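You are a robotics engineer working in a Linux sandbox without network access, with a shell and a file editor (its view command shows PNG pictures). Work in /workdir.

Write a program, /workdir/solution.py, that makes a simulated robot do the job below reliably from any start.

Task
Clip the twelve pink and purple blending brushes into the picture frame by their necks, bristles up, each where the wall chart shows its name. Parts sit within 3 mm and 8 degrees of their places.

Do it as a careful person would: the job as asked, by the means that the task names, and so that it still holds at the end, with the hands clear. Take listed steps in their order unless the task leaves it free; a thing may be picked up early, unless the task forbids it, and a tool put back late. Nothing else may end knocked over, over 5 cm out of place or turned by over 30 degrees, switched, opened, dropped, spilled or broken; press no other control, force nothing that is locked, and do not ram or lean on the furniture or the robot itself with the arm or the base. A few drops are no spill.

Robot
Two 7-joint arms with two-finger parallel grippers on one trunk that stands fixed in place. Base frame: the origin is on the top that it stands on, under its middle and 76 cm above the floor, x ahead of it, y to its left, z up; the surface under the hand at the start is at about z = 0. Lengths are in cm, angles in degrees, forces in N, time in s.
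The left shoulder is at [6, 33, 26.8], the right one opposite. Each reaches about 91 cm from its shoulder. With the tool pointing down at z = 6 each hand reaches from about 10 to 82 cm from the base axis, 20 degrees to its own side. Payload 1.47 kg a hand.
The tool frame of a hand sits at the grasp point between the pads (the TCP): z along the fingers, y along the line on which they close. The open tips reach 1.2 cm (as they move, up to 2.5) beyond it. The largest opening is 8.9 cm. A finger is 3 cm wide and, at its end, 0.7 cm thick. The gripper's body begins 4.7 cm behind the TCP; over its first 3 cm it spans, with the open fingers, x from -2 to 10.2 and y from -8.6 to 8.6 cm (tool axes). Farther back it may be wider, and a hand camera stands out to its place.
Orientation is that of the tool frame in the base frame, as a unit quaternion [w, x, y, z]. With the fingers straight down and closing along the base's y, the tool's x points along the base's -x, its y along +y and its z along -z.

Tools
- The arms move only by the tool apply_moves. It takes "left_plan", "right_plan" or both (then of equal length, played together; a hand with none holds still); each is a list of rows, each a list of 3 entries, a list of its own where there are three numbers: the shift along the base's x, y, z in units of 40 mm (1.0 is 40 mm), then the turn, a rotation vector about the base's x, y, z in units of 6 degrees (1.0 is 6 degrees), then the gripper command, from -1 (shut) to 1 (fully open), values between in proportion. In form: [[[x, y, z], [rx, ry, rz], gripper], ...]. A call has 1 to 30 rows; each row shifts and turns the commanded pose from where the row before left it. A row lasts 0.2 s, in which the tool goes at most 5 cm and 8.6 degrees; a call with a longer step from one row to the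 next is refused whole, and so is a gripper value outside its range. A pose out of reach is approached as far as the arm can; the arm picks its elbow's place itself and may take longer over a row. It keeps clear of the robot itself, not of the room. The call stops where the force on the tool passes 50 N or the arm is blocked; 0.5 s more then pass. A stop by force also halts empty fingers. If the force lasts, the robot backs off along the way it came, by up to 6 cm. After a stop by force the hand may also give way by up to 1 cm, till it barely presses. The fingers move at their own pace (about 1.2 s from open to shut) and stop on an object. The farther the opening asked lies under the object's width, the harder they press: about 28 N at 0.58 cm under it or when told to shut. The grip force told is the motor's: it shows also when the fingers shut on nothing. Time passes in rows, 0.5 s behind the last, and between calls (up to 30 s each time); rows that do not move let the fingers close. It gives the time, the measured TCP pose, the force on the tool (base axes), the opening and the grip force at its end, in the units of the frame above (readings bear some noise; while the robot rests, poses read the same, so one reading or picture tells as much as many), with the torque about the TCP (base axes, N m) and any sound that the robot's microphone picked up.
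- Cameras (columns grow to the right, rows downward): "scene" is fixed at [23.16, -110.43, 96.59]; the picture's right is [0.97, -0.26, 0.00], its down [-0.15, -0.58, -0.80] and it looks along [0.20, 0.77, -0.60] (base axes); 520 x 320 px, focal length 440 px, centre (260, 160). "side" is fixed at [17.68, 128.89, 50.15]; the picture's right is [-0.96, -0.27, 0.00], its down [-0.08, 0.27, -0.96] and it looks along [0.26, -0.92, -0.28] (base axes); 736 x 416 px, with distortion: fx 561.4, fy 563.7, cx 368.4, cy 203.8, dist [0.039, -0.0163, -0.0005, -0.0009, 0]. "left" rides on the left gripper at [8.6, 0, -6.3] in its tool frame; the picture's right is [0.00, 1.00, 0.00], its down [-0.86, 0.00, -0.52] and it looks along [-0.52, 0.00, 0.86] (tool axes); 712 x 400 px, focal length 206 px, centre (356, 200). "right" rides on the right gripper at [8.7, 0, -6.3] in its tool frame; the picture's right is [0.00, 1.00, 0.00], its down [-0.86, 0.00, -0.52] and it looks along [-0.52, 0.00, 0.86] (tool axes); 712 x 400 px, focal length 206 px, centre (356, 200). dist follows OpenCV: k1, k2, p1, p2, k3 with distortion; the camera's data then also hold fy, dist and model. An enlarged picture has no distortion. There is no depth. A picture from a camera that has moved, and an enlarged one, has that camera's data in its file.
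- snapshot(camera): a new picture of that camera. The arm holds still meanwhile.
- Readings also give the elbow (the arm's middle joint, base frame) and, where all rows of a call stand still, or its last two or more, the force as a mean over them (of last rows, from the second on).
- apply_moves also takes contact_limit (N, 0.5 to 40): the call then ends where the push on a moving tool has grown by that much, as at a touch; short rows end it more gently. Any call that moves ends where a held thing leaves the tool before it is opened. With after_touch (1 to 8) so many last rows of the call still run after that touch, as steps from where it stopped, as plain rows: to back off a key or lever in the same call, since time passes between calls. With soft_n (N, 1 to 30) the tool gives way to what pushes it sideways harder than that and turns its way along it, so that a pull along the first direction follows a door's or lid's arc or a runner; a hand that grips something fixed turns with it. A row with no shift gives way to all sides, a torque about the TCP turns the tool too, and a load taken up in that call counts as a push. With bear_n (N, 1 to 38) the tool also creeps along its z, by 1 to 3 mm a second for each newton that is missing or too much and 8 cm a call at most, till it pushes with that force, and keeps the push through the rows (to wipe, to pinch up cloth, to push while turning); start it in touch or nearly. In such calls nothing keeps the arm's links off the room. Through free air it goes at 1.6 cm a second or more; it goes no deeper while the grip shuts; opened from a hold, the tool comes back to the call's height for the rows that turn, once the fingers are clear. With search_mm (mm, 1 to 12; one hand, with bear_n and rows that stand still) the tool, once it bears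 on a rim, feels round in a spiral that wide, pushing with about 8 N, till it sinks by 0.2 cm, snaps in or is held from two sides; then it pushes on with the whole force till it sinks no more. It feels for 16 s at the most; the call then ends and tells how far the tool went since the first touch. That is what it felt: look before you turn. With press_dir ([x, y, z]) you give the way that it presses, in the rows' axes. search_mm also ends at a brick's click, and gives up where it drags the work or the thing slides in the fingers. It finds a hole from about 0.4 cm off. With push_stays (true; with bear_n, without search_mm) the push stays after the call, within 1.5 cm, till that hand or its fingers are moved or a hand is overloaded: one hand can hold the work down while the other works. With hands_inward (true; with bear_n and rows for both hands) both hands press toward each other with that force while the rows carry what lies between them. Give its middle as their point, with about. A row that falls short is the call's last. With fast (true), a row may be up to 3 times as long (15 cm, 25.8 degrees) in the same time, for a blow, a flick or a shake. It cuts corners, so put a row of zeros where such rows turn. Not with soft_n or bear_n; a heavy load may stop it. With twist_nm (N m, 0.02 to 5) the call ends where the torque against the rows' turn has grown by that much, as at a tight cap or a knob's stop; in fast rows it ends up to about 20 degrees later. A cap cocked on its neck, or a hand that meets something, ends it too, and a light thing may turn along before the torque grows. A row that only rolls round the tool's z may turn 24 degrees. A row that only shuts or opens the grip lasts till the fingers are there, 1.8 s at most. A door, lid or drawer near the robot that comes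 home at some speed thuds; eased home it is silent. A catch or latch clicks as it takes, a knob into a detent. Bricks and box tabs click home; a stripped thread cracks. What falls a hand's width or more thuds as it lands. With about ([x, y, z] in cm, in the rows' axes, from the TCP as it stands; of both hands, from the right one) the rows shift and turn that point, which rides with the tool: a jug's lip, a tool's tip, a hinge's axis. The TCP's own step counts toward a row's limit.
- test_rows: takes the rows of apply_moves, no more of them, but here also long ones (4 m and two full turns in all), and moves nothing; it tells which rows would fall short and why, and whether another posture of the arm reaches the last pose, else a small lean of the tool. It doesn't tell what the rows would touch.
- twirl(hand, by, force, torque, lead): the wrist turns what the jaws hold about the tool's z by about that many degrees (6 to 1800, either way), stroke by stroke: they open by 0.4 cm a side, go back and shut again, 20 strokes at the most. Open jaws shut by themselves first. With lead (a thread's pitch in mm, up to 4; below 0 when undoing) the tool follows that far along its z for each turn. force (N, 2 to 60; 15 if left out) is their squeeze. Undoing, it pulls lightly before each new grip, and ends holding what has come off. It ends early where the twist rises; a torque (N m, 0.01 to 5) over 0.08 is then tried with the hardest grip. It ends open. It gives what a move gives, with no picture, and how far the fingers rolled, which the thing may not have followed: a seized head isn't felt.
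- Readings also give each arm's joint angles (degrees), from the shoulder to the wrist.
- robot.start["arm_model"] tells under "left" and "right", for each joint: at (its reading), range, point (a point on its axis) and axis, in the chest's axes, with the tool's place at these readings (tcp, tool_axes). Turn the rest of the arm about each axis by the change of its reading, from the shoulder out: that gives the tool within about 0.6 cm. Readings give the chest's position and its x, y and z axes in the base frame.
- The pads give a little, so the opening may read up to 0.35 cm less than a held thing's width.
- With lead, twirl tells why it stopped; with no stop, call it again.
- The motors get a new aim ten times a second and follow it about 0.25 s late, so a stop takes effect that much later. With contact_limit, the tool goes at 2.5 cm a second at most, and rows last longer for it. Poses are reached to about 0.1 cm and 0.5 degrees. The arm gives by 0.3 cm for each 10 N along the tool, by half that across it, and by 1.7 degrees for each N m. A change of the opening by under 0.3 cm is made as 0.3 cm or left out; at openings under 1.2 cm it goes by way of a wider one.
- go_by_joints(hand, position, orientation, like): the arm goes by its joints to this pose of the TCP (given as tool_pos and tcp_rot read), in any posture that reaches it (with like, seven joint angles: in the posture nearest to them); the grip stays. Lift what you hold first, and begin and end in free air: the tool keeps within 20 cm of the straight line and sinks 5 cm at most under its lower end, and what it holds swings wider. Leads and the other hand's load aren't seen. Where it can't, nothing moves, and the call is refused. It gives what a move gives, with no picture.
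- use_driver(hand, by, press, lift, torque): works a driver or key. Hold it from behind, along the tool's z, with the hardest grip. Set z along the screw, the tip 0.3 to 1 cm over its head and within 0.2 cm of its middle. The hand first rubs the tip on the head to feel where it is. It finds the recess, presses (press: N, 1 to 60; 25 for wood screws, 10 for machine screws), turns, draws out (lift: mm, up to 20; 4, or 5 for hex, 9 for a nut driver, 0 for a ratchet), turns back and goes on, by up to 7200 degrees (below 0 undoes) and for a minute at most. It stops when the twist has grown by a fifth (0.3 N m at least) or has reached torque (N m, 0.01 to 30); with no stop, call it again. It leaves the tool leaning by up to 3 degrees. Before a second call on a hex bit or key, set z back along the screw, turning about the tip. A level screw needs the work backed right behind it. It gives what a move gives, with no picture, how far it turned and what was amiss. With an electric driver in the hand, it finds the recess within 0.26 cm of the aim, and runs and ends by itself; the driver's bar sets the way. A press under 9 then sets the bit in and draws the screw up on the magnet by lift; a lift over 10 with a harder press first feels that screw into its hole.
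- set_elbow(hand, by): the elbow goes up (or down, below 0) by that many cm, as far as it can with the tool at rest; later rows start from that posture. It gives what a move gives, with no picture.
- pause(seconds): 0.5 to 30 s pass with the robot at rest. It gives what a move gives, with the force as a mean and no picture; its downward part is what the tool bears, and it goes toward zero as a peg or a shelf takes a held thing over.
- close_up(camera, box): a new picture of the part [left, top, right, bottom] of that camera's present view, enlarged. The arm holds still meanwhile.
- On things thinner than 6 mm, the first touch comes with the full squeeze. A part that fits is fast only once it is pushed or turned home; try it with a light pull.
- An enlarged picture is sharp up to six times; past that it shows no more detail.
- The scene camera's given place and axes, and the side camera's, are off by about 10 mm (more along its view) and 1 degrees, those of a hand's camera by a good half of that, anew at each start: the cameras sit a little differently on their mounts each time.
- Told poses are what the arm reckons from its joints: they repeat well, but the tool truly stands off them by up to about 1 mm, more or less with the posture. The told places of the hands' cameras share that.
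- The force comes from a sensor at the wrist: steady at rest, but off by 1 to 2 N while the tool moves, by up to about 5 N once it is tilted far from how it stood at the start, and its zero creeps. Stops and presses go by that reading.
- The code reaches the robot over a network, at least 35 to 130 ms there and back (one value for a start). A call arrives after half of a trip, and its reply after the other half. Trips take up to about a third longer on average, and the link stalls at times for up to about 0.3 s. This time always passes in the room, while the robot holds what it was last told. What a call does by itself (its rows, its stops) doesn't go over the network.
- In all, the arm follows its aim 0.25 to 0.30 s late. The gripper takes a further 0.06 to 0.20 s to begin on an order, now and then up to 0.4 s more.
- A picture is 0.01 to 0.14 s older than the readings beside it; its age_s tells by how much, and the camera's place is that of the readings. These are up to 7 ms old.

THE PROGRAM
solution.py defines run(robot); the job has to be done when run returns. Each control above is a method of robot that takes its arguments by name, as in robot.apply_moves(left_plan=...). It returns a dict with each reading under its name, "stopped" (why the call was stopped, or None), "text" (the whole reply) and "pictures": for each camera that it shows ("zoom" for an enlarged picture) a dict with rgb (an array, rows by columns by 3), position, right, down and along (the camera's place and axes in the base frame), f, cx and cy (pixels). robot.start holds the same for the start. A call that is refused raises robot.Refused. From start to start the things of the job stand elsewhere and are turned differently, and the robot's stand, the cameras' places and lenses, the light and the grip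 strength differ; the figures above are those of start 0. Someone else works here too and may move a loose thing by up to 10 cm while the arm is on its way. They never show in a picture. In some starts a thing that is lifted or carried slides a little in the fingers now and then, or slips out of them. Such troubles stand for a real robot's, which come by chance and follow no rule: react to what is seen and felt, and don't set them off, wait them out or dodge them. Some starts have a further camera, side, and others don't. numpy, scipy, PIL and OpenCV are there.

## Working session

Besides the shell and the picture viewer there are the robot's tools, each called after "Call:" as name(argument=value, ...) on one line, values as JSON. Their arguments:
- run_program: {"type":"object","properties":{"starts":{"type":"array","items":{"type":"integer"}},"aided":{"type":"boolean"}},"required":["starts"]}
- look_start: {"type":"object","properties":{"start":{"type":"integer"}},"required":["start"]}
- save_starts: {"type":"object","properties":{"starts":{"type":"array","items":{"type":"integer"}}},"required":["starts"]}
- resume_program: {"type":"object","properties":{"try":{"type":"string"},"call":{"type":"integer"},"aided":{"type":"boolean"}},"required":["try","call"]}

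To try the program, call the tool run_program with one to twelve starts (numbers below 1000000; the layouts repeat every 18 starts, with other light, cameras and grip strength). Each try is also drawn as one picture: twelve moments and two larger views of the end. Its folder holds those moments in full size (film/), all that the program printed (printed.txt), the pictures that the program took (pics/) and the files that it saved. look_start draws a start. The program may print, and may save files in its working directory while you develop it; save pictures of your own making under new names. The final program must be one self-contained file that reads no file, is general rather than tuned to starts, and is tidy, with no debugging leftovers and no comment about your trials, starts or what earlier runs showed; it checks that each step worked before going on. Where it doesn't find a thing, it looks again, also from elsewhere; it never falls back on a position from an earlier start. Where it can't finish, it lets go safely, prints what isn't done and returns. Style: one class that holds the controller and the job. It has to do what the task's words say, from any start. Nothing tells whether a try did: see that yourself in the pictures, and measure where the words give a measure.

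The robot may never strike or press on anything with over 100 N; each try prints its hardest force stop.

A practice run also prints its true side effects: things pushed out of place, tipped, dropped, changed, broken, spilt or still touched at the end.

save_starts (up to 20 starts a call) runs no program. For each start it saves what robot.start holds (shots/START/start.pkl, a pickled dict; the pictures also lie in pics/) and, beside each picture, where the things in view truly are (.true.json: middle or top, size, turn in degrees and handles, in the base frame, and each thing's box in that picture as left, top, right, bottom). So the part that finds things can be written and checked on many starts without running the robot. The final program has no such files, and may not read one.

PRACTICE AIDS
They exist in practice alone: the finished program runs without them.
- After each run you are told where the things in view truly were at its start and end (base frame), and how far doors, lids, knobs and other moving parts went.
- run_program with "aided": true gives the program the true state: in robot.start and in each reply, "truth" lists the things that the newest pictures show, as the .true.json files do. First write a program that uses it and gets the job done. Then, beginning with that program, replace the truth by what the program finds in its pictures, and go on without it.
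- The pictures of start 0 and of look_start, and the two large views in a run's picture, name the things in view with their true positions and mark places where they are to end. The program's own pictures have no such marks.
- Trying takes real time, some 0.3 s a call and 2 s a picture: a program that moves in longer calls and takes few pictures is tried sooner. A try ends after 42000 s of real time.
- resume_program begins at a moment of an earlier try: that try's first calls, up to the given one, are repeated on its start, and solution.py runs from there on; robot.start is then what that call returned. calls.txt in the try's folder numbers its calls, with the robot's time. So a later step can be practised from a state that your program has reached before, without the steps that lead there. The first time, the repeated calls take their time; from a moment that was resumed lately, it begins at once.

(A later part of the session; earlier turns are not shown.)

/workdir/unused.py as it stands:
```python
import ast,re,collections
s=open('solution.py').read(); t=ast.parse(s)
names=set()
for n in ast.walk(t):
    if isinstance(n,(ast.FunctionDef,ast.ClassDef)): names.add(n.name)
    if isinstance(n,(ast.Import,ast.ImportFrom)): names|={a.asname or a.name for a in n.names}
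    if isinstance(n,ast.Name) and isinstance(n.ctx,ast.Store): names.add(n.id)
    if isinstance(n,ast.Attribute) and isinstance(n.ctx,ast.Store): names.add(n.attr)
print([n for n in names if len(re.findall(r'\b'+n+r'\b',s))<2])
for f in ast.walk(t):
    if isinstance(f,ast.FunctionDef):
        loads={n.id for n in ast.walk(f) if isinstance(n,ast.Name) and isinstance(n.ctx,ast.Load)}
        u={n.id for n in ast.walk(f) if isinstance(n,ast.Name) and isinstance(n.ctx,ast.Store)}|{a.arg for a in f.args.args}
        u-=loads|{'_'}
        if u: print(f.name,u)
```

```bash
cd /workdir && python t47.py 046 | tail -9; for r in runs/046_*; do echo == $r; grep "TROUBLE\|SLIP\|SHORT\|MISS\|BY JOINTS\|STOP\|failed take\|SOUND" $r/log.txt | cut -c1-190; done; grep -A7 "failed take" runs/046_start178/log.txt runs/046_start182/log.txt | cut -c18-220
```

```text
[0.09 0.14 0.19 0.19]
[[  5.    -0.07  -0.15  -0.07  -0.1   -0.35 182.  ]
 [  0.     0.03   0.21   0.03   0.1   -0.54 181.  ]
 [  8.     0.13   0.     0.13   0.    -0.45 195.  ]
 [  8.    -0.07  -0.1   -0.07  -0.1   -0.53 180.  ]
 [  5.     0.03   0.15   0.03   0.1    0.97 180.  ]
 [  8.     0.03   0.15   0.03   0.1    0.48 179.  ]
 [  6.     0.03   0.15   0.03   0.2   -0.53 180.  ]
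 [ 11.     0.03   0.15   0.03   0.2   -0.45 195.  ]]
== runs/046_start178
      failed take left ((-3.7, 180, 0), np.float64(0.0)) [ 36.56  27.46   0.58 349.04   0.     0.  ] [ 32.8   28.18   7.13 169.33   0.01   0.11]
  196s v56 TROUBLE the fingers did not get the brush
== runs/046_start179
== runs/046_start180
== runs/046_start181
  290s v78 TROUBLE the brush does not sit in its place
  697s v165 TROUBLE the brush does not sit in its place
== runs/046_start182
      failed take right ((-3.7, 180, 0), np.float64(0.0)) [ 33.86 -21.12   0.58 354.88   0.     0.  ] [ 30.13 -20.82   7.22 174.96   0.22  -0.12]
  363s v88 TROUBLE the fingers did not get the brush
   SLIP 664.4 stopped in row 3 (right hand): the held thing left the tool; the commanded pose is now the measured one [ 40.61  18.85   4.19 -90.28 -12.01   0.36] [  35.99  -38.61    8.8  -17
  664s v156 TROUBLE the brush slipped out of the fingers
== runs/046_start195
/log.txt:      failed take left ((-3.7, 180, 0), np.float64(0.0)) [ 36.56  27.46   0.58 349.04   0.     0.  ] [ 32.8   28.18   7.13 169.33   0.01   0.11]
/log.txt-  196s v56 TROUBLE the fingers did not get the brush
/log.txt-    201s v59 examine [36.56 27.46] 14 [([37.2, 39.0, 0.5, -1.3, -0.4, -30.5], 0.56)]
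/log.txt-    216s v62 examine [31.09 31.97] 3 [([31.0, 31.9, 0.6, -11.2, 0.2, -2.2], 0.62)]
/log.txt-         true exam [ 31.   32.1   1.2 -11.    0. ] seen-true [ 0.04 -0.14 -0.01 -0.18]
/log.txt-225s [362] v67 search(2, [36.56 27.46]) -> B[ 31.09  31.99   0.58 348.88  -0.     0.  ]
/log.txt-   233s v68 take left [ 31.04  31.96   0.58 -10.78  -0.    -0.  ] (-3.7, 180, 0) op 1.83 q 0.72
/log.txt-         true take [ 31.   32.    1.2 -10.    0. ] seen-true [ 0.04 -0.04  0.   -0.78]

/log.txt:      failed take right ((-3.7, 180, 0), np.float64(0.0)) [ 33.86 -21.12   0.58 354.88   0.     0.  ] [ 30.13 -20.82   7.22 174.96   0.22  -0.12]
/log.txt-  363s v88 TROUBLE the fingers did not get the brush
/log.txt-    369s v91 examine [ 33.86 -21.12] 14 []
/log.txt-369s [787] v91 search(4, [ 33.86 -21.12]) -> None
/log.txt-   400s v95 take right [ 39.75 -18.     0.58  -1.38   0.     0.  ] (-3.7, 180, 0) op 1.84 q 0.78
/log.txt-         true take [ 39.7 -17.9   1.2  -1.    0. ] seen-true [ 0.05 -0.1   0.   -0.38]
/log.txt-      HANGS False v96 held [ -3.61   0.    -2.05 180.    -0.11   0.  ] true tilt 4.0
/log.txt-      HANGS False v97 held [ -3.61   0.    -2.05 180.    -0.11   0.  ] true tilt 4.0
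```

```bash
cd /workdir && head -c 200 src/5_job.py | cat -A | head -3; tail -n 2 src/4_reading.py | cat -A | cut -c1-60; echo >> src/4_reading.py; python build.py final; python unused.py; awk 'length>120' solution.py; grep -n -B2 "# -----" solution.py | grep -v "^--" | cut -c1-90; grep -n "open(\|truth\|import \|pickle" solution.py; md5sum solution.py; rm -rf src_v9; cp -r src src_v9; cp solution.py final_v9.py; diff final_v8.py final_v9.py
```

```text
    # ---------------------------------------------------------------- getting to know the scene$
$
    def read_chart(self):$
                clips += [pose] * bool(share > 0.4)$
        return sorted((compose(invert(self.frame), pose) for
1648 lines
missing: set()
['__init__']
253-        self.holder = None        # the hand that holds the frame down, and the row th
254-
255:    # ---------------------------------------------------------------- moving
405-        return self.snapshot(hand) if self.go_above(hand, place, height) else None
406-
407:    # ---------------------------------------------------------------- pictures
483-        return np.dstack([field.real, field.imag]).astype(np.float32)
484-
485:    # ---------------------------------------------------------------- camera mounts
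530-        return mount if (np.abs(misses(mount)) < 1).sum() > max(100, len(pairs) / 2) e
531-
532:    # ---------------------------------------------------------------- finding brushes
737-        return (np.hypot(y, z) < np.where(np.abs(x) < 7.45, half_width(x) + 0.45, 0)).
738-
739:    # ---------------------------------------------------------------- chart and label
840-        return straight.max() / len(alike)
841-
842:    # ---------------------------------------------------------------- frame and table
949-        return sorted((compose(invert(self.frame), pose) for pose in clips), key=lambd
950-
951:    # ---------------------------------------------------------------- getting to know
1076-        self.last_seen = [self.named(index) for index in range(len(self.clips))]
1077-
1078:    # ---------------------------------------------------------------- looking for a 
1139-        return brush
1140-
1141:    # ---------------------------------------------------------------- taking and lay
1371-                self.move(hand, backed(self.pose(hand), 6), upright[hand])
1372-
1373:    # ---------------------------------------------------------------- holding the fr
1396-            self.rise(hand, CRUISE)
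1397-
1398:    # ---------------------------------------------------------------- clipping
1534-        self.clipped.add(index)
1535-
1536:    # ---------------------------------------------------------------- the job
7:from itertools import product
8:from types import SimpleNamespace
10:import cv2
11:import numpy as np
12:from scipy.interpolate import PchipInterpolator
13:from scipy.optimize import least_squares
14:from scipy.spatial.transform import Rotation
657770a9c7f0b0882b3fe82c9363c92e  solution.py
21a22
> WRIST = 24.0              # how far the wrist is behind the TCP
248a250
>         self.slack = [0.19] * 12  # how far from its seat each brush may be seen; it grows with each new seating
331,332c333,334
<         if abs(change[3]) > 60:       # a wide turn needs room between the hand and its shoulder
<             out = across[:, :2] - self.shoulder(hand)
---
>         if abs(change[3]) > 60:       # a wide turn needs room between the wrist and its shoulder
>             out = np.array([backed(pose, WRIST)[:2] for pose in across]) - self.shoulder(hand)
358a361,367
>     def unwind(self, hand):
>         """Turns back an upper arm that has wound round its shoulder, at a reach where it stands upright."""
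>         if abs(self.now[hand + '_joint angles'][2]) > 85:
>             place = np.r_[self.shoulder(hand) + [42, 11 * SIDE[hand]], HIGH, 180, 0, 0]
>             if self.move(hand, *self.route(hand, place, CRUISE)):
>                 self.change_posture(hand, place)
> 
387a397
>         self.unwind(hand)
939a950
> 
1265,1266c1276,1277
<     def let_go(self, hand):
<         """Opens just wide enough to free the carried brush, and backs off."""
---
>     def let_go(self, hand, failed=()):
>         """Opens just wide enough to free the carried brush, and backs off. failed are grasps to avoid next time."""
1268c1279
<         brush.reading, brush.failed = None, []
---
>         brush.reading, brush.failed = None, list(failed)
1311,1312c1322,1324
<         side = self.side_of(index) * (abs(self.carried.held[5]) < 45)
<         spots = self.free_spots(hand, side) + self.free_spots(hand, 0) + [self.carried.origin]
---
>         brush, failed = self.carried, self.carried.failed
>         side = self.side_of(index) * (abs(brush.held[5]) < 45)
>         spots = self.free_spots(hand, side) + self.free_spots(hand, 0) + [brush.origin]
1326c1338
<                     return self.let_go(hand)
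---
>                     return self.let_go(hand, failed if spot is brush.origin else ())
1511c1523
<     def inspect(self, hand, index, slack):
---
>     def inspect(self, hand, index, leeway=0.0):
1518c1530,1532
<         require(seen and self.is_seated(index, brush.pose, slack), 'the brush does not sit in its place')
---
>         if not (seen and self.is_seated(index, brush.pose, self.slack[index] + leeway)):
>             self.slack[index] = min(self.slack[index] + 0.025, 0.265)
>             raise RuntimeError('the brush does not sit in its place')
1555c1569
<             self.inspect(hand, index, 0.26)
---
>             self.inspect(hand, index)
1594c1608
<             self.attempt(f'Clip {index + 1}', self.inspect, hand, index, 0.3)
---
>             self.attempt(f'Clip {index + 1}', self.inspect, hand, index, 0.035)
```

Call:
run_program(starts=[183,184,185,186,187])

```text
start 183: the program ran to its end; ended at 711 s after 602 calls; force stops 0; side effects: none; picture: runs/047_start183/film.png
truly, at the start (base frame, cm): blending brush middle [37.4, 40.5, 1.2], turned -1.0 degrees; blending brush middle [37.8, 36.9, 1.2], turned 8.0 degrees; blending brush middle [36.6, 32.6, 1.2], turned -11.0 degrees; blending brush middle [32.5, -12.9, 1.2], turned 9.0 degrees; blending brush middle [33.7, -16.0, 1.2], turned -5.0 degrees; blending brush middle [32.8, -19.4, 1.2], turned -1.0 degrees; blending brush middle [19.5, 39.7, 1.2], turned -109.0 degrees; blending brush middle [19.5, -19.3, 1.2], turned 74.0 degrees; blending brush middle [32.6, -22.3, 1.2], turned 1.0 degrees; blending brush middle [32.9, -25.3, 1.2], turned 5.0 degrees; blending brush middle [41.2, -33.6, 1.2], turned 33.0 degrees; blending brush middle [32.2, -27.9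, 1.2], turned 4.0 degrees; first lower clip tongue middle [40.4, 18.4, 1.6], turned to -0.0 degrees (shut 0.0, open 28.0); blending brush middle [37.1, 44.2, 1.2], turned -1.0 degrees; backing paper middle [50.7, 38.4, 0.1], its own corners [[49.6, 39.3, 0.3], [49.5, 37.7, 0.3], [51.9, 37.5, 0.1], [52.0, 39.0, 0.1]], 100% lying open; backing paper middle [50.9, 40.9, 0.1], its own corners [[50.2, 42.1, 0.2], [49.4, 40.8, 0.2], [51.5, 39.6, 0.2], [52.3, 40.9, 0.2]], 100% lying open
truly, at the end (base frame, cm): blending brush middle [52.7, 19.5, 2.1], turned 2.0 degrees; blending brush middle [52.7, 15.1, 2.1], turned 1.0 degrees; blending brush middle [52.8, 10.7, 2.1], turned -1.0 degrees; blending brush middle [52.7, 6.0, 2.1], turned 0.0 degrees; blending brush middle [52.9, 2.6, 2.1], turned 0.0 degrees; blending brush middle [52.6, -1.1, 2.1], turned 0.0 degrees; blending brush middle [37.3, 18.6, 2.1], turned -1.0 degrees; blending brush middle [37.4, 14.6, 2.1], turned -1.0 degrees; blending brush middle [37.5, 10.7, 2.1], turned 0.0 degrees; blending brush middle [37.6, 6.7, 2.1], turned 1.0 degrees; blending brush middle [37.6, 3.0, 2.1], turned 2.0 degrees; blending brush middle [37.3, -0.7, 2.1], turned 0.0 degrees; next key middle [38.3, -57.8, 4.2], slid to -0.0 (shut 0.0, open 0.3); blending brush middle [37.1, 44.2, 1.2], turned -1.0 degrees; label strip middle [35.8, -43.6, 0.1], its own corners [[36.3, -40.3, 0.3], [34.5, -46.6, 0.3], [35.3, -46.9, 0.3], [37.1, -40.6, 0.3]], 100% lying open; loose clip tongue middle [25.7, -51.7, 1.1], turned to -0.0 degrees (shut 0.0, open 28.0)
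truly, parts that move: first lower clip tongue turns from 0 (shut) to 28 (open) degrees: -0 at the start, -0 to -0 on the way, -0 at the end; fifth lower clip tongue turns from 0 (shut) to 28 (open) degrees: -0 at the start, -0 to -0 on the way, -0 at the end; fifth upper clip tongue turns from 0 (shut) to 28 (open) degrees: -0 at the start, -0 to -0 on the way, -0 at the end; sixth lower clip tongue turns from 0 (shut) to 28 (open) degrees: -0 at the start, -0 to -0 on the way, -0 at the end; sixth upper clip tongue turns from 0 (shut) to 28 (open) degrees: -0 at the start, -0 to 3.2 on the way, -0 at the end; loose clip tongue turns from 0 (shut) to 28 (open) degrees: -0 at the start, -0 to -0 on the way, -0 at the end; loose clip tongue turns from 0 (shut) to 28 (open) degrees: -0 at the start, -0 to -0 on the way, -0 at the end; loose clip tongue turns from 0 (shut) to 28 (open) degrees: -0 at the start, -0 to -0 on the way, -0 at the end
All twelve brushes are clipped in.

start 184: the program ran to its end; ended at 729 s after 662 calls; force stops 0; side effects: none; picture: runs/047_start184/film.png
truly, at the start (base frame, cm): blending brush middle [37.4, 35.5, 1.2], turned -1.0 degrees; blending brush middle [39.1, 31.8, 1.2], turned 7.0 degrees; blending brush middle [36.6, 27.6, 1.2], turned -11.0 degrees; blending brush middle [32.5, -17.9, 1.2], turned 9.0 degrees; blending brush middle [33.7, -21.0, 1.2], turned -5.0 degrees; blending brush middle [32.8, -24.4, 1.2], turned -1.0 degrees; blending brush middle [21.5, 36.9, 1.2], turned -98.0 degrees; blending brush middle [19.6, -26.2, 1.2], turned -89.0 degrees; blending brush middle [32.6, -27.3, 1.2], turned 1.0 degrees; blending brush middle [32.9, -30.3, 1.2], turned 5.0 degrees; blending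 brush middle [41.5, -39.0, 1.2], turned 29.0 degrees; blending brush middle [32.2, -32.9, 1.2], turned 4.0 degrees; sixth lower clip tongue middle [40.4, -5.7, 1.6], turned to -0.0 degrees (shut 0.0, open 28.0); fifth lower clip tongue middle [40.7, -2.1, 1.6], turned to -0.0 degrees (shut 0.0, open 28.0); first lower clip tongue middle [40.4, 13.4, 1.6], turned to -0.0 degrees (shut 0.0, open 28.0); fourth lower clip tongue middle [40.6, 1.6, 1.6], turned to -0.0 degrees (shut 0.0, open 28.0)
truly, at the end (base frame, cm): blending brush middle [52.7, 14.4, 2.1], turned 2.0 degrees; blending brush middle [52.7, 10.1, 2.1], turned 1.0 degrees; blending brush middle [52.8, 5.6, 2.1], turned 1.0 degrees; blending brush middle [52.7, 1.0, 2.1], turned -1.0 degrees; blending brush middle [52.8, -2.4, 2.1], turned 0.0 degrees; blending brush middle [52.7, -6.1, 2.1], turned 0.0 degrees; blending brush middle [37.3, 13.4, 2.1], turned 0.0 degrees; blending brush middle [37.4, 9.5, 2.1], turned -1.0 degrees; blending brush middle [37.4, 5.6, 2.1], turned 0.0 degrees; blending brush middle [37.6, 1.7, 2.1], turned 0.0 degrees; blending brush middle [37.6, -2.1, 2.1], turned 2.0 degrees; blending brush middle [37.2, -5.8, 2.1], turned 0.0 degrees; label strip middle [31.2, -45.6, 0.1], its own corners [[29.1, -42.5, 0.1], [32.5, -49.1, 0.1], [33.3, -48.7, 0.1], [29.9, -42.1, 0.1]], 100% lying open; label strip middle [35.8, -48.6, 0.1], its own corners [[36.3, -45.3, 0.3], [34.5, -51.6, 0.3], [35.3, -51.9, 0.3], [37.1, -45.6, 0.3]], 100% lying open; blank card middle [30.0, 51.5, 0.0], turned -86.0 degrees; label strip middle [28.0, -46.3, 0.0], its own corners [[26.6, -42.8, 0.1], [28.5, -50.1, 0.1], [29.3, -49.8, 0.1], [27.5, -42.6, 0.1]], 100% lying open
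truly, parts that move: sixth lower clip tongue turns from 0 (shut) to 28 (open) degrees: -0 at the start, -0 to -0 on the way, -0 at the end; fifth lower clip tongue turns from 0 (shut) to 28 (open) degrees: -0 at the start, -0 to -0 on the way, -0 at the end; first lower clip tongue turns from 0 (shut) to 28 (open) degrees: -0 at the start, -0 to -0 on the way, -0 at the end; fourth lower clip tongue turns from 0 (shut) to 28 (open) degrees: -0 at the start, -0 to -0 on the way, -0 at the end; loose clip tongue turns from 0 (shut) to 28 (open) degrees: -0 at the start, -0 to -0 on the way, -0 at the end; loose clip tongue turns from 0 (shut) to 28 (open) degrees: -0 at the start, -0 to -0 on the way, -0 at the end; loose clip tongue turns from 0 (shut) to 28 (open) degrees: -0 at the start, -0 to -0 on the way, -0 at the end; second lower clip tongue turns from 0 (shut) to 28 (open) degrees: -0 at the start, -0 to -0 on the way, -0 at the end
Clip 1: the brush does not lie flat in the fingers.
All twelve brushes are clipped in.

start 185: the program ran to its end; ended at 798 s after 680 calls; force stops 0; side effects: none; picture: runs/047_start185/film.png
truly, at the start (base frame, cm): blending brush middle [37.4, 25.5, 1.2], turned -1.0 degrees; blending brush middle [37.8, 21.9, 1.2], turned 8.0 degrees; blending brush middle [36.6, 17.6, 1.2], turned -11.0 degrees; blending brush middle [32.5, -27.9, 1.2], turned 9.0 degrees; blending brush middle [33.7, -31.0, 1.2], turned -5.0 degrees; blending brush middle [32.8, -34.4, 1.2], turned -1.0 degrees; blending brush middle [20.3, 24.0, 1.2], turned -107.0 degrees; blending brush middle [18.6, -38.2, 1.2], turned -63.0 degrees; blending brush middle [32.9, -37.3, 1.2], turned 0.0 degrees; blending brush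 middle [32.9, -40.3, 1.2], turned 5.0 degrees; blending brush middle [40.3, -47.4, 1.2], turned 5.0 degrees; blending brush middle [32.2, -42.9, 1.2], turned 4.0 degrees; first lower clip tongue middle [40.4, 3.4, 1.6], turned to -0.0 degrees (shut 0.0, open 28.0); second lower clip tongue middle [40.5, -0.5, 1.6], turned to -0.0 degrees (shut 0.0, open 28.0); blending brush middle [37.1, 29.2, 1.2], turned -1.0 degrees; third lower clip tongue middle [40.5, -4.5, 1.6], turned to -0.0 degrees (shut 0.0, open 28.0)
truly, at the end (base frame, cm): blending brush middle [52.7, 4.3, 2.1], turned 2.0 degrees; blending brush middle [52.7, 0.0, 2.1], turned 1.0 degrees; blending brush middle [52.8, -4.4, 2.1], turned 1.0 degrees; blending brush middle [52.7, -9.0, 2.1], turned -1.0 degrees; blending brush middle [52.9, -12.5, 2.1], turned 0.0 degrees; blending brush middle [52.6, -16.2, 2.1], turned -1.0 degrees; blending brush middle [37.3, 3.4, 2.1], turned 0.0 degrees; blending brush middle [37.5, -0.5, 2.1], turned 0.0 degrees; blending brush middle [37.4, -4.5, 2.1], turned 1.0 degrees; blending brush middle [37.5, -8.3, 2.1], turned 1.0 degrees; blending brush middle [37.6, -12.2, 2.1], turned 1.0 degrees; blending brush middle [37.3, -15.7, 2.1], turned -1.0 degrees; blank card middle [30.0, 41.5, 0.0], turned -86.0 degrees; label strip middle [31.2, -55.6, 0.1], its own corners [[29.1, -52.5, 0.1], [32.5, -59.1, 0.1], [33.3, -58.7, 0.1], [29.9, -52.1, 0.1]], 100% lying open; label strip middle [25.2, -54.1, 0.1], its own corners [[25.3, -50.6, 0.2], [24.2, -57.5, 0.3], [25.1, -57.6, 0.3], [26.2, -50.7, 0.2]], 100% lying open; blank card middle [29.0, 56.5, 0.0], turned -97.0 degrees
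truly, parts that move: first lower clip tongue turns from 0 (shut) to 28 (open) degrees: -0 at the start, -0 to -0 on the way, -0 at the end; second lower clip tongue turns from 0 (shut) to 28 (open) degrees: -0 at the start, -0 to -0 on the way, -0 at the end; third lower clip tongue turns from 0 (shut) to 28 (open) degrees: -0 at the start, -0 to 0.8 on the way, -0 at the end; sixth lower clip tongue turns from 0 (shut) to 28 (open) degrees: -0 at the start, -0 to -0 on the way, -0 at the end; fifth lower clip tongue turns from 0 (shut) to 28 (open) degrees: -0 at the start, -0 to -0 on the way, -0 at the end; loose clip tongue turns from 0 (shut) to 28 (open) degrees: -0 at the start, -0 to -0 on the way, -0 at the end; fourth lower clip tongue turns from 0 (shut) to 28 (open) degrees: -0 at the start, -0 to -0 on the way, -0 at the end; fourth upper clip tongue turns from 0 (shut) to 28 (open) degrees: -0 at the start, -0 to -0 on the way, -0 at the end
Clip 5: the brush does not sit in its place.
All twelve brushes are clipped in.

start 186: the program ran to its end; ended at 822 s after 759 calls; force stops 0; side effects: none; picture: runs/047_start186/film.png
truly, at the start (base frame, cm): blending brush middle [37.4, 25.5, 1.2], turned -1.0 degrees; blending brush middle [37.8, 21.9, 1.2], turned 8.0 degrees; blending brush middle [36.6, 17.6, 1.2], turned -11.0 degrees; blending brush middle [32.5, -27.9, 1.2], turned 9.0 degrees; blending brush middle [33.7, -31.0, 1.2], turned -5.0 degrees; blending brush middle [32.8, -34.4, 1.2], turned -1.0 degrees; blending brush middle [21.8, 23.3, 1.2], turned -59.0 degrees; blending brush middle [18.2, -38.9, 1.2], turned -84.0 degrees; blending brush middle [32.6, -37.3, 1.2], turned 1.0 degrees; blending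 brush middle [32.9, -40.3, 1.2], turned 5.0 degrees; blending brush middle [43.4, -47.7, 1.2], turned 7.0 degrees; blending brush middle [32.2, -42.9, 1.2], turned 4.0 degrees; first lower clip tongue middle [40.4, 3.4, 1.6], turned to -0.0 degrees (shut 0.0, open 28.0); second lower clip tongue middle [40.5, -0.5, 1.6], turned to -0.0 degrees (shut 0.0, open 28.0); third lower clip tongue middle [40.5, -4.5, 1.6], turned to -0.0 degrees (shut 0.0, open 28.0); sixth lower clip tongue middle [40.4, -15.7, 1.6], turned to -0.0 degrees (shut 0.0, open 28.0)
truly, at the end (base frame, cm): blending brush middle [52.7, 4.5, 2.1], turned 2.0 degrees; blending brush middle [52.7, -0.1, 2.1], turned 2.0 degrees; blending brush middle [52.8, -4.5, 2.1], turned 0.0 degrees; blending brush middle [52.7, -9.0, 2.1], turned 0.0 degrees; blending brush middle [52.8, -12.4, 2.1], turned 0.0 degrees; blending brush middle [52.7, -16.1, 2.1], turned 0.0 degrees; blending brush middle [37.3, 3.5, 2.1], turned 0.0 degrees; blending brush middle [37.5, -0.5, 2.1], turned -1.0 degrees; blending brush middle [37.5, -4.4, 2.1], turned 1.0 degrees; blending brush middle [37.6, -8.3, 2.1], turned 1.0 degrees; blending brush middle [37.7, -12.1, 2.1], turned 2.0 degrees; blending brush middle [37.3, -15.6, 2.1], turned -1.0 degrees; blank card middle [30.0, 41.5, 0.0], turned -86.0 degrees; label strip middle [31.2, -55.6, 0.1], its own corners [[29.1, -52.5, 0.1], [32.5, -59.1, 0.1], [33.3, -58.7, 0.1], [29.9, -52.1, 0.1]], 100% lying open; blank card middle [29.0, 56.5, 0.0], turned -97.0 degrees; label strip middle [25.2, -54.1, 0.1], its own corners [[25.3, -50.6, 0.2], [24.2, -57.5, 0.3], [25.1, -57.6, 0.3], [26.2, -50.7, 0.2]], 100% lying open
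truly, parts that move: first lower clip tongue turns from 0 (shut) to 28 (open) degrees: -0 at the start, -0 to -0 on the way, -0 at the end; second lower clip tongue turns from 0 (shut) to 28 (open) degrees: -0 at the start, -0 to -0 on the way, -0 at the end; third lower clip tongue turns from 0 (shut) to 28 (open) degrees: -0 at the start, -0 to -0 on the way, -0 at the end; sixth lower clip tongue turns from 0 (shut) to 28 (open) degrees: -0 at the start, -0 to -0 on the way, -0 at the end; fifth lower clip tongue turns from 0 (shut) to 28 (open) degrees: -0 at the start, -0 to -0 on the way, -0 at the end; loose clip tongue turns from 0 (shut) to 28 (open) degrees: -0 at the start, -0 to -0 on the way, -0 at the end; fourth lower clip tongue turns from 0 (shut) to 28 (open) degrees: -0 at the start, -0 to -0 on the way, -0 at the end; fourth upper clip tongue turns from 0 (shut) to 28 (open) degrees: -0 at the start, -0 to -0 on the way, -0 at the end
Clip 10: the brush has tipped in the fingers.
All twelve brushes are clipped in.

start 187: the program ran to its end; ended at 687 s after 661 calls; force stops 0; side effects: none; picture: runs/047_start187/film.png
truly, at the start (base frame, cm): blending brush middle [37.4, 30.5, 1.2], turned -1.0 degrees; blending brush middle [37.8, 26.9, 1.2], turned 8.0 degrees; blending brush middle [36.6, 22.6, 1.2], turned -11.0 degrees; blending brush middle [32.5, -22.9, 1.2], turned 9.0 degrees; blending brush middle [33.7, -26.0, 1.2], turned -5.0 degrees; blending brush middle [32.8, -29.4, 1.2], turned -1.0 degrees; blending brush middle [20.2, 28.8, 1.2], turned 79.0 degrees; blending brush middle [21.1, -32.0, 1.2], turned -85.0 degrees; blending brush middle [32.6, -32.3, 1.2], turned 1.0 degrees; blending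 brush middle [32.9, -35.3, 1.2], turned 5.0 degrees; blending brush middle [37.8, -43.0, 1.2], turned 16.0 degrees; blending brush middle [32.2, -37.9, 1.2], turned 4.0 degrees; sixth lower clip tongue middle [40.4, -10.7, 1.6], turned to -0.0 degrees (shut 0.0, open 28.0); fifth lower clip tongue middle [40.7, -7.1, 1.6], turned to -0.0 degrees (shut 0.0, open 28.0); fourth lower clip tongue middle [40.6, -3.4, 1.6], turned to -0.0 degrees (shut 0.0, open 28.0); sixth upper clip tongue middle [55.7, -11.3, 1.6], turned to -0.0 degrees (shut 0.0, open 28.0)
truly, at the end (base frame, cm): blending brush middle [52.7, 9.5, 2.1], turned 2.0 degrees; blending brush middle [52.7, 5.1, 2.1], turned 1.0 degrees; blending brush middle [52.8, 0.6, 2.1], turned 0.0 degrees; blending brush middle [52.9, -4.0, 2.1], turned 0.0 degrees; blending brush middle [52.8, -7.4, 2.1], turned -1.0 degrees; blending brush middle [52.7, -11.1, 2.1], turned 0.0 degrees; blending brush middle [37.3, 8.5, 2.1], turned -1.0 degrees; blending brush middle [37.4, 4.6, 2.1], turned 0.0 degrees; blending brush middle [37.4, 0.6, 2.1], turned 1.0 degrees; blending brush middle [37.6, -3.4, 2.1], turned 1.0 degrees; blending brush middle [37.6, -7.2, 2.1], turned 2.0 degrees; blending brush middle [37.4, -10.6, 2.1], turned -1.0 degrees; blank card middle [30.0, 46.5, 0.0], turned -86.0 degrees; label strip middle [31.2, -50.6, 0.1], its own corners [[29.1, -47.5, 0.1], [32.5, -54.1, 0.1], [33.3, -53.7, 0.1], [29.9, -47.1, 0.1]], 100% lying open; label strip middle [28.0, -51.3, 0.0], its own corners [[26.6, -47.8, 0.1], [28.5, -55.1, 0.1], [29.3, -54.8, 0.1], [27.5, -47.6, 0.1]], 100% lying open; label strip middle [35.8, -53.6, 0.1], its own corners [[36.3, -50.3, 0.3], [34.4, -56.6, 0.3], [35.3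, -56.9, 0.3], [37.1, -50.6, 0.3]], 100% lying open
truly, parts that move: sixth lower clip tongue turns from 0 (shut) to 28 (open) degrees: -0 at the start, -0 to -0 on the way, -0 at the end; fifth lower clip tongue turns from 0 (shut) to 28 (open) degrees: -0 at the start, -0 to -0 on the way, -0 at the end; fourth lower clip tongue turns from 0 (shut) to 28 (open) degrees: -0 at the start, -0 to -0 on the way, -0 at the end; sixth upper clip tongue turns from 0 (shut) to 28 (open) degrees: -0 at the start, -0 to -0 on the way, -0 at the end; loose clip tongue turns from 0 (shut) to 28 (open) degrees: -0 at the start, -0 to -0 on the way, -0 at the end; loose clip tongue turns from 0 (shut) to 28 (open) degrees: -0 at the start, -0 to -0 on the way, -0 at the end; loose clip tongue turns from 0 (shut) to 28 (open) degrees: -0 at the start, -0 to -0 on the way, -0 at the end; loose clip tongue turns from 0 (shut) to 28 (open) degrees: -0 at the start, -0 to -0 on the way, -0 at the end
All twelve brushes are clipped in.
```

Call:
run_program(starts=[188,189,190,191,213])

```text
start 188: the program ran to its end; ended at 807 s after 768 calls; force stops 0; side effects: none; picture: runs/048_start188/film.png
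truly, at the start (base frame, cm): blending brush middle [37.4, 35.5, 1.2], turned -1.0 degrees; blending brush middle [37.8, 31.9, 1.2], turned 8.0 degrees; blending brush middle [36.6, 27.6, 1.2], turned -11.0 degrees; blending brush middle [32.5, -17.9, 1.2], turned 9.0 degrees; blending brush middle [33.7, -21.0, 1.2], turned -5.0 degrees; blending brush middle [32.8, -24.4, 1.2], turned -1.0 degrees; blending brush middle [19.4, 39.0, 1.2], turned -32.0 degrees; blending brush middle [18.1, -28.3, 1.2], turned 82.0 degrees; blending brush middle [32.6, -27.3, 1.2], turned 1.0 degrees; blending brush middle [32.9, -30.3, 1.2], turned 5.0 degrees; blending brush middle [38.9, -39.2, 1.2], turned 33.0 degrees; blending brush middle [32.2, -32.9, 1.2], turned 4.0 degrees; backing paper middle [50.7, 33.4, 0.1], its own corners [[49.6, 34.3, 0.3], [49.5, 32.7, 0.3], [51.9, 32.5, 0.1], [52.0, 34.0, 0.1]], 100% lying open; backing paper middle [50.9, 35.9, 0.1], its own corners [[50.2, 37.1, 0.2], [49.4, 35.8, 0.2], [51.5, 34.6, 0.2], [52.3, 35.9, 0.2]], 100% lying open; backing paper middle [53.2, 34.0, 0.1], its own corners [[52.0, 33.4, 0.1], [53.3, 32.6, 0.1], [54.4, 34.7, 0.4], [53.1, 35.4, 0.4]], 100% lying open; backing paper middle [54.3, 31.8, 0.1], its own corners [[53.9, 33.1, 0.1], [52.9, 31.9, 0.1], [54.8, 30.4, 0.1], [55.8, 31.6, 0.1]], 100% lying open
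truly, at the end (base frame, cm): blending brush middle [52.8, 14.5, 2.1], turned 2.0 degrees; blending brush middle [52.8, 10.1, 2.1], turned 1.0 degrees; blending brush middle [52.9, 5.7, 2.1], turned 0.0 degrees; blending brush middle [52.9, 1.3, 2.1], turned -1.0 degrees; blending brush middle [52.9, -2.3, 2.1], turned -1.0 degrees; blending brush middle [52.7, -6.0, 2.1], turned 0.0 degrees; blending brush middle [37.4, 13.5, 2.1], turned 0.0 degrees; blending brush middle [37.6, 9.7, 2.1], turned 0.0 degrees; blending brush middle [37.6, 5.7, 2.1], turned 0.0 degrees; blending brush middle [37.7, 1.9, 2.1], turned 0.0 degrees; blending brush middle [37.7, -1.9, 2.1], turned 1.0 degrees; blending brush middle [37.4, -5.5, 2.1], turned -1.0 degrees; label strip middle [31.2, -45.6, 0.1], its own corners [[29.1, -42.5, 0.1], [32.5, -49.1, 0.1], [33.3, -48.7, 0.1], [29.9, -42.1, 0.1]], 100% lying open; label strip middle [35.8, -48.6, 0.1], its own corners [[36.3, -45.3, 0.3], [34.5, -51.6, 0.3], [35.3, -51.9, 0.3], [37.1, -45.6, 0.3]], 100% lying open; label strip middle [28.0, -46.3, 0.0], its own corners [[26.6, -42.8, 0.1], [28.5, -50.1, 0.1], [29.3, -49.8, 0.1], [27.5, -42.6, 0.1]], 100% lying open; blank card middle [30.0, 51.5, 0.0], turned -86.0 degrees
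truly, parts that move: fourth lower clip tongue turns from 0 (shut) to 28 (open) degrees: -0 at the start, -0 to -0 on the way, -0 at the end; loose clip tongue turns from 0 (shut) to 28 (open) degrees: -0 at the start, -0 to -0 on the way, -0 at the end; loose clip tongue turns from 0 (shut) to 28 (open) degrees: -0 at the start, -0 to -0 on the way, -0 at the end; loose clip tongue turns from 0 (shut) to 28 (open) degrees: -0 at the start, -0 to -0 on the way, -0 at the end; first lower clip tongue turns from 0 (shut) to 28 (open) degrees: -0 at the start, -0 to -0 on the way, -0 at the end; second lower clip tongue turns from 0 (shut) to 28 (open) degrees: -0 at the start, -0 to -0 on the way, -0 at the end; fifth lower clip tongue turns from 0 (shut) to 28 (open) degrees: -0 at the start, -0 to 0.5 on the way, -0 at the end; third upper clip tongue turns from 0 (shut) to 28 (open) degrees: -0 at the start, -0 to -0 on the way, -0 at the end
Clip 10: the fingers did not get the brush.
Clip 5: the brush does not sit in its place.
All twelve brushes are clipped in.

start 189: the program ran to its end; ended at 1180 s after 1017 calls; force stops 0; side effects: none; picture: runs/048_start189/film.png
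truly, at the start (base frame, cm): blending brush middle [37.4, 25.5, 1.2], turned -1.0 degrees; blending brush middle [37.2, 21.8, 1.2], turned 1.0 degrees; blending brush middle [35.6, 16.1, 1.2], turned -2.0 degrees; blending brush middle [32.5, -27.9, 1.2], turned 9.0 degrees; blending brush middle [33.7, -31.0, 1.2], turned -5.0 degrees; blending brush middle [32.8, -34.4, 1.2], turned -1.0 degrees; blending brush middle [18.5, 21.0, 1.2], turned -6.0 degrees; blending brush middle [19.3, -36.1, 1.2], turned 93.0 degrees; blending brush middle [32.6, -37.3, 1.2], turned 1.0 degrees; blending brush middle [32.9, -40.3, 1.2], turned 5.0 degrees; blending brush middle [40.2, -48.8, 1.2], turned 6.0 degrees; blending brush middle [32.2, -42.9, 1.2], turned 4.0 degrees; sixth lower clip tongue middle [40.4, -15.7, 1.6], turned to -0.0 degrees (shut 0.0, open 28.0); fifth lower clip tongue middle [40.7, -12.1, 1.6], turned to -0.0 degrees (shut 0.0, open 28.0); loose clip tongue middle [45.7, -35.5, 0.7], turned to -0.0 degrees (shut 0.0, open 28.0); first lower clip tongue middle [40.4, 3.4, 1.6], turned to -0.0 degrees (shut 0.0, open 28.0)
truly, at the end (base frame, cm): blending brush middle [52.7, 4.5, 2.1], turned 2.0 degrees; blending brush middle [52.7, 0.2, 2.1], turned 0.0 degrees; blending brush middle [52.8, -4.3, 2.1], turned 0.0 degrees; blending brush middle [52.8, -9.0, 2.1], turned 0.0 degrees; blending brush middle [52.8, -12.5, 2.1], turned 0.0 degrees; blending brush middle [52.8, -16.1, 2.1], turned 0.0 degrees; blending brush middle [37.4, 3.5, 2.1], turned 0.0 degrees; blending brush middle [37.4, -0.4, 2.1], turned -2.0 degrees; blending brush middle [37.5, -4.5, 2.1], turned 1.0 degrees; blending brush middle [37.6, -8.3, 2.1], turned 0.0 degrees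; blending brush middle [37.7, -12.1, 2.1], turned 1.0 degrees; blending brush middle [37.4, -15.6, 2.1], turned -2.0 degrees; blank card middle [30.0, 41.5, 0.0], turned -86.0 degrees; label strip middle [31.2, -55.6, 0.1], its own corners [[29.1, -52.5, 0.1], [32.5, -59.1, 0.1], [33.3, -58.7, 0.1], [29.9, -52.1, 0.1]], 100% lying open; label strip middle [25.2, -54.1, 0.1], its own corners [[25.3, -50.6, 0.2], [24.2, -57.5, 0.3], [25.1, -57.6, 0.3], [26.2, -50.7, 0.2]], 100% lying open; blank card middle [29.0, 56.5, 0.0], turned -97.0 degrees
truly, parts that move: sixth lower clip tongue turns from 0 (shut) to 28 (open) degrees: -0 at the start, -0 to -0 on the way, -0 at the end; fifth lower clip tongue turns from 0 (shut) to 28 (open) degrees: -0 at the start, -0 to -0 on the way, -0 at the end; loose clip tongue turns from 0 (shut) to 28 (open) degrees: -0 at the start, -0 to -0 on the way, -0 at the end; first lower clip tongue turns from 0 (shut) to 28 (open) degrees: -0 at the start, -0 to -0 on the way, -0 at the end; fourth lower clip tongue turns from 0 (shut) to 28 (open) degrees: -0 at the start, -0 to -0 on the way, -0 at the end; fourth upper clip tongue turns from 0 (shut) to 28 (open) degrees: -0 at the start, -0 to -0 on the way, -0 at the end; fifth upper clip tongue turns from 0 (shut) to 28 (open) degrees: -0 at the start, -0 to -0 on the way, -0 at the end; third upper clip tongue turns from 0 (shut) to 28 (open) degrees: -0 at the start, -0 to -0 on the way, -0 at the end
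Clip 1: the brush has tipped in the fingers.
Clip 3: the brush has tipped in the fingers.
Clip 8: the brush slipped out of the fingers.
Clip 9: the brush has tipped in the fingers.
All twelve brushes are clipped in.

start 190: the program ran to its end; ended at 727 s after 640 calls; force stops 0; side effects: none; picture: runs/048_start190/film.png
truly, at the start (base frame, cm): blending brush middle [37.4, 35.5, 1.2], turned -1.0 degrees; blending brush middle [37.8, 31.9, 1.2], turned 8.0 degrees; blending brush middle [36.6, 27.6, 1.2], turned -11.0 degrees; blending brush middle [32.5, -17.9, 1.2], turned 9.0 degrees; blending brush middle [33.7, -21.0, 1.2], turned -5.0 degrees; blending brush middle [32.8, -24.4, 1.2], turned -1.0 degrees; blending brush middle [21.8, 37.3, 1.2], turned -97.0 degrees; blending brush middle [18.7, -29.0, 1.2], turned -100.0 degrees; blending brush middle [32.6, -27.3, 1.2], turned 1.0 degrees; blending brush middle [32.9, -30.3, 1.2], turned 5.0 degrees; blending brush middle [37.6, -39.1, 1.2], turned 8.0 degrees; blending brush middle [32.2, -32.9, 1.2], turned 4.0 degrees; sixth lower clip tongue middle [40.4, -5.7, 1.6], turned to -0.0 degrees (shut 0.0, open 28.0); fifth lower clip tongue middle [40.7, -2.1, 1.6], turned to -0.0 degrees (shut 0.0, open 28.0); sixth upper clip tongue middle [55.7, -6.3, 1.6], turned to -0.0 degrees (shut 0.0, open 28.0); loose clip tongue middle [45.7, -25.5, 0.7], turned to -0.0 degrees (shut 0.0, open 28.0)
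truly, at the end (base frame, cm): blending brush middle [52.7, 14.5, 2.1], turned 2.0 degrees; blending brush middle [52.7, 10.1, 2.1], turned 1.0 degrees; blending brush middle [52.7, 5.7, 2.1], turned 1.0 degrees; blending brush middle [52.7, 1.0, 2.1], turned -1.0 degrees; blending brush middle [52.7, -2.4, 2.1], turned 0.0 degrees; blending brush middle [52.6, -6.1, 2.1], turned 0.0 degrees; blending brush middle [37.4, 13.4, 2.1], turned 0.0 degrees; blending brush middle [37.4, 9.6, 2.1], turned -1.0 degrees; blending brush middle [37.6, 5.6, 2.1], turned 1.0 degrees; blending brush middle [37.4, 1.7, 2.1], turned 0.0 degrees; blending brush middle [37.6, -2.1, 2.1], turned 1.0 degrees; blending brush middle [37.3, -5.6, 2.1], turned -1.0 degrees; label strip middle [31.2, -45.6, 0.1], its own corners [[29.1, -42.5, 0.1], [32.5, -49.1, 0.1], [33.3, -48.7, 0.1], [29.9, -42.1, 0.1]], 100% lying open; label strip middle [35.8, -48.6, 0.1], its own corners [[36.3, -45.3, 0.3], [34.5, -51.6, 0.3], [35.3, -51.9, 0.3], [37.1, -45.6, 0.3]], 100% lying open; label strip middle [28.0, -46.3, 0.0], its own corners [[26.6, -42.8, 0.1], [28.5, -50.1, 0.1], [29.3, -49.8, 0.1], [27.5, -42.6, 0.1]], 100% lying open; blank card middle [28.7, 50.2, 0.0], turned -80.0 degrees
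truly, parts that move: sixth lower clip tongue turns from 0 (shut) to 28 (open) degrees: -0 at the start, -0 to -0 on the way, -0 at the end; fifth lower clip tongue turns from 0 (shut) to 28 (open) degrees: -0 at the start, -0 to -0 on the way, -0 at the end; sixth upper clip tongue turns from 0 (shut) to 28 (open) degrees: -0 at the start, -0 to 4.5 on the way, -0 at the end; loose clip tongue turns from 0 (shut) to 28 (open) degrees: -0 at the start, -0 to -0 on the way, -0 at the end; fourth lower clip tongue turns from 0 (shut) to 28 (open) degrees: -0 at the start, -0 to 5.7 on the way, -0 at the end; loose clip tongue turns from 0 (shut) to 28 (open) degrees: -0 at the start, -0 to -0 on the way, -0 at the end; loose clip tongue turns from 0 (shut) to 28 (open) degrees: -0 at the start, -0 to -0 on the way, -0 at the end; first lower clip tongue turns from 0 (shut) to 28 (open) degrees: -0 at the start, -0 to -0 on the way, -0 at the end
All twelve brushes are clipped in.

start 191: the program ran to its end; ended at 868 s after 894 calls; force stops 0; side effects: none; picture: runs/048_start191/film.png
truly, at the start (base frame, cm): blending brush middle [32.4, 30.5, 1.2], turned -1.0 degrees; blending brush middle [32.8, 26.9, 1.2], turned 8.0 degrees; blending brush middle [31.6, 22.6, 1.2], turned -11.0 degrees; blending brush middle [27.5, -22.9, 1.2], turned 9.0 degrees; blending brush middle [28.7, -26.0, 1.2], turned -5.0 degrees; blending brush middle [27.8, -29.4, 1.2], turned -1.0 degrees; blending brush middle [17.8, 30.8, 1.2], turned -89.0 degrees; blending brush middle [15.1, -35.4, 1.2], turned -94.0 degrees; blending brush middle [27.6, -32.3, 1.2], turned 1.0 degrees; blending brush middle [27.9, -35.3, 1.2], turned 5.0 degrees;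 blending brush middle [29.3, -42.7, 1.2], turned 20.0 degrees; blending brush middle [27.2, -37.9, 1.2], turned 4.0 degrees; loose clip tongue middle [40.7, -30.5, 0.7], turned to -0.0 degrees (shut 0.0, open 28.0); loose clip tongue middle [42.2, -33.0, 0.8], turned to -0.0 degrees (shut 0.0, open 28.0); backing paper middle [40.4, -32.5, 1.0], turned -178.0 degrees; adhesive clip middle [40.6, -30.4, 0.1], turned 121.0 degrees
truly, at the end (base frame, cm): blending brush middle [47.6, 9.5, 2.1], turned 3.0 degrees; blending brush middle [47.6, 5.1, 2.1], turned 1.0 degrees; blending brush middle [47.9, 0.9, 2.1], turned 0.0 degrees; blending brush middle [47.7, -3.9, 2.1], turned -1.0 degrees; blending brush middle [47.8, -7.4, 2.1], turned 1.0 degrees; blending brush middle [47.7, -11.1, 2.1], turned 0.0 degrees; blending brush middle [32.3, 8.5, 2.1], turned 0.0 degrees; blending brush middle [32.4, 4.6, 2.1], turned -1.0 degrees; blending brush middle [32.4, 0.5, 2.1], turned 2.0 degrees; blending brush middle [32.5, -3.3, 2.1], turned 1.0 degrees; blending brush middle [32.6, -7.0, 2.1], turned 2.0 degrees; blending brush middle [32.4, -10.5, 2.1], turned 0.0 degrees; label strip middle [30.8, -53.6, 0.1], its own corners [[31.3, -50.3, 0.3], [29.4, -56.6, 0.3], [30.3, -56.9, 0.3], [32.1, -50.6, 0.3]], 100% lying open; label strip middle [26.2, -50.6, 0.1], its own corners [[24.1, -47.5, 0.1], [27.5, -54.1, 0.1], [28.3, -53.7, 0.1], [24.9, -47.1, 0.1]], 100% lying open; blank card middle [25.0, 46.5, 0.0], turned -86.0 degrees; label strip middle [23.0, -51.3, 0.0], its own corners [[21.6, -47.8, 0.1], [23.5, -55.1, 0.1], [24.3, -54.8, 0.1], [22.5, -47.6, 0.1]], 100% lying open
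truly, parts that move: loose clip tongue turns from 0 (shut) to 28 (open) degrees: -0 at the start, -0 to -0 on the way, -0 at the end; loose clip tongue turns from 0 (shut) to 28 (open) degrees: -0 at the start, -0 to -0 on the way, -0 at the end; sixth lower clip tongue turns from 0 (shut) to 28 (open) degrees: -0 at the start, -0 to -0 on the way, -0 at the end; sixth upper clip tongue turns from 0 (shut) to 28 (open) degrees: -0 at the start, -0 to -0 on the way, -0 at the end; loose clip tongue turns from 0 (shut) to 28 (open) degrees: -0 at the start, -0 to -0 on the way, -0 at the end; loose clip tongue turns from 0 (shut) to 28 (open) degrees: -0 at the start, -0 to -0 on the way, -0 at the end; fourth upper clip tongue turns from 0 (shut) to 28 (open) degrees: -0 at the start, -0 to -0 on the way, -0 at the end; fifth upper clip tongue turns from 0 (shut) to 28 (open) degrees: -0 at the start, -0 to -0 on the way, -0 at the end
Clip 4: the brush has tipped in the fingers.
All twelve brushes are clipped in.

start 213: the program ran to its end; ended at 837 s after 724 calls; force stops 0; side effects: none; picture: runs/048_start213/film.png
truly, at the start (base frame, cm): blending brush middle [37.4, 40.5, 1.2], turned -1.0 degrees; blending brush middle [37.7, 36.9, 1.2], turned 8.0 degrees; blending brush middle [38.2, 32.4, 1.2], turned -8.0 degrees; blending brush middle [32.5, -12.9, 1.2], turned 9.0 degrees; blending brush middle [33.7, -16.0, 1.2], turned -5.0 degrees; blending brush middle [32.8, -19.4, 1.2], turned -1.0 degrees; blending brush middle [17.9, 38.6, 1.2], turned -69.0 degrees; blending brush middle [20.0, -24.0, 1.2], turned 100.0 degrees; blending brush middle [32.6, -22.3, 1.2], turned 1.0 degrees; blending brush middle [32.9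, -25.3, 1.2], turned 5.0 degrees; blending brush middle [38.0, -33.2, 1.2], turned 17.0 degrees; blending brush middle [32.2, -27.9, 1.2], turned 4.0 degrees; sixth upper clip tongue middle [55.7, -1.3, 1.6], turned to -0.0 degrees (shut 0.0, open 28.0); fifth upper clip tongue middle [55.9, 2.4, 1.6], turned to -0.0 degrees (shut 0.0, open 28.0); fourth upper clip tongue middle [55.8, 5.9, 1.6], turned to -0.0 degrees (shut 0.0, open 28.0); third upper clip tongue middle [55.8, 10.5, 1.6], turned to -0.0 degrees (shut 0.0, open 28.0)
truly, at the end (base frame, cm): blending brush middle [52.6, 19.4, 2.1], turned 2.0 degrees; blending brush middle [52.7, 15.0, 2.1], turned 0.0 degrees; blending brush middle [52.7, 10.6, 2.1], turned 0.0 degrees; blending brush middle [52.8, 6.0, 2.1], turned 0.0 degrees; blending brush middle [52.8, 2.4, 2.1], turned 0.0 degrees; blending brush middle [52.6, -1.1, 2.1], turned -1.0 degrees; blending brush middle [37.4, 18.5, 2.1], turned 0.0 degrees; blending brush middle [37.5, 14.5, 2.1], turned -1.0 degrees; blending brush middle [37.5, 10.6, 2.1], turned 0.0 degrees; blending brush middle [37.7, 6.7, 2.1], turned 1.0 degrees; blending brush middle [37.6, 2.9, 2.1], turned 1.0 degrees; blending brush middle [37.3, -0.7, 2.1], turned -1.0 degrees; next key middle [38.3, -57.8, 4.2], slid to -0.0 (shut 0.0, open 0.3); blending brush middle [37.1, 44.3, 1.2], turned -1.0 degrees; label strip middle [35.8, -43.6, 0.1], its own corners [[36.3, -40.3, 0.3], [34.5, -46.6, 0.3], [35.3, -46.9, 0.3], [37.1, -40.6, 0.3]], 100% lying open; loose clip tongue middle [25.7, -51.7, 1.1], turned to -0.0 degrees (shut 0.0, open 28.0)
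truly, parts that move: sixth upper clip tongue turns from 0 (shut) to 28 (open) degrees: -0 at the start, -0 to 0.2 on the way, -0 at the end; fifth upper clip tongue turns from 0 (shut) to 28 (open) degrees: -0 at the start, -0 to -0 on the way, -0 at the end; fourth upper clip tongue turns from 0 (shut) to 28 (open) degrees: -0 at the start, -0 to -0 on the way, -0 at the end; third upper clip tongue turns from 0 (shut) to 28 (open) degrees: -0 at the start, -0 to -0 on the way, -0 at the end; loose clip tongue turns from 0 (shut) to 28 (open) degrees: -0 at the start, -0 to -0 on the way, -0 at the end; loose clip tongue turns from 0 (shut) to 28 (open) degrees: -0 at the start, -0 to -0 on the way, -0 at the end; loose clip tongue turns from 0 (shut) to 28 (open) degrees: -0 at the start, -0 to -0 on the way, -0 at the end; loose clip tongue turns from 0 (shut) to 28 (open) degrees: -0 at the start, -0 to -0 on the way, -0 at the end
Clip 4: the brush does not sit in its place.
All twelve brushes are clipped in.
```

```bash
cd /workdir && ls runs/048_start191/pics | tail -30; tail -60 runs/048_start191/calls.txt | grep -n "close_up\|snapshot"; wc -l runs/048_start191/calls.txt; ls runs/048_start191/pics | wc -l
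```

```text
899_zoom.json
899_zoom.png
902_zoom.json
902_zoom.png
908_right.json
908_right.png
911_zoom.json
911_zoom.png
914_zoom.json
914_zoom.png
917_zoom.json
917_zoom.png
920_zoom.json
920_zoom.png
923_zoom.json
923_zoom.png
926_zoom.json
926_zoom.png
929_zoom.json
929_zoom.png
932_zoom.json
932_zoom.png
935_zoom.json
935_zoom.png
938_zoom.json
938_zoom.png
941_zoom.json
941_zoom.png
945_zoom.json
945_zoom.png
1:835 812.5 s close_up
4:838 815.6 s close_up
5:839 815.9 s close_up
11:845 825.4 s close_up
13:847 829.1 s close_up
16:850 832.1 s close_up
22:856 840.1 s snapshot
25:859 843.1 s close_up
28:862 845.7 s close_up
31:865 847.4 s close_up
34:868 849.2 s close_up
37:871 851.0 s close_up
40:874 852.7 s close_up
43:877 855.8 s close_up
46:880 857.6 s close_up
49:883 859.4 s close_up
52:886 861.2 s close_up
55:889 862.9 s close_up
58:892 864.8 s close_up
894 runs/048_start191/calls.txt
392
```

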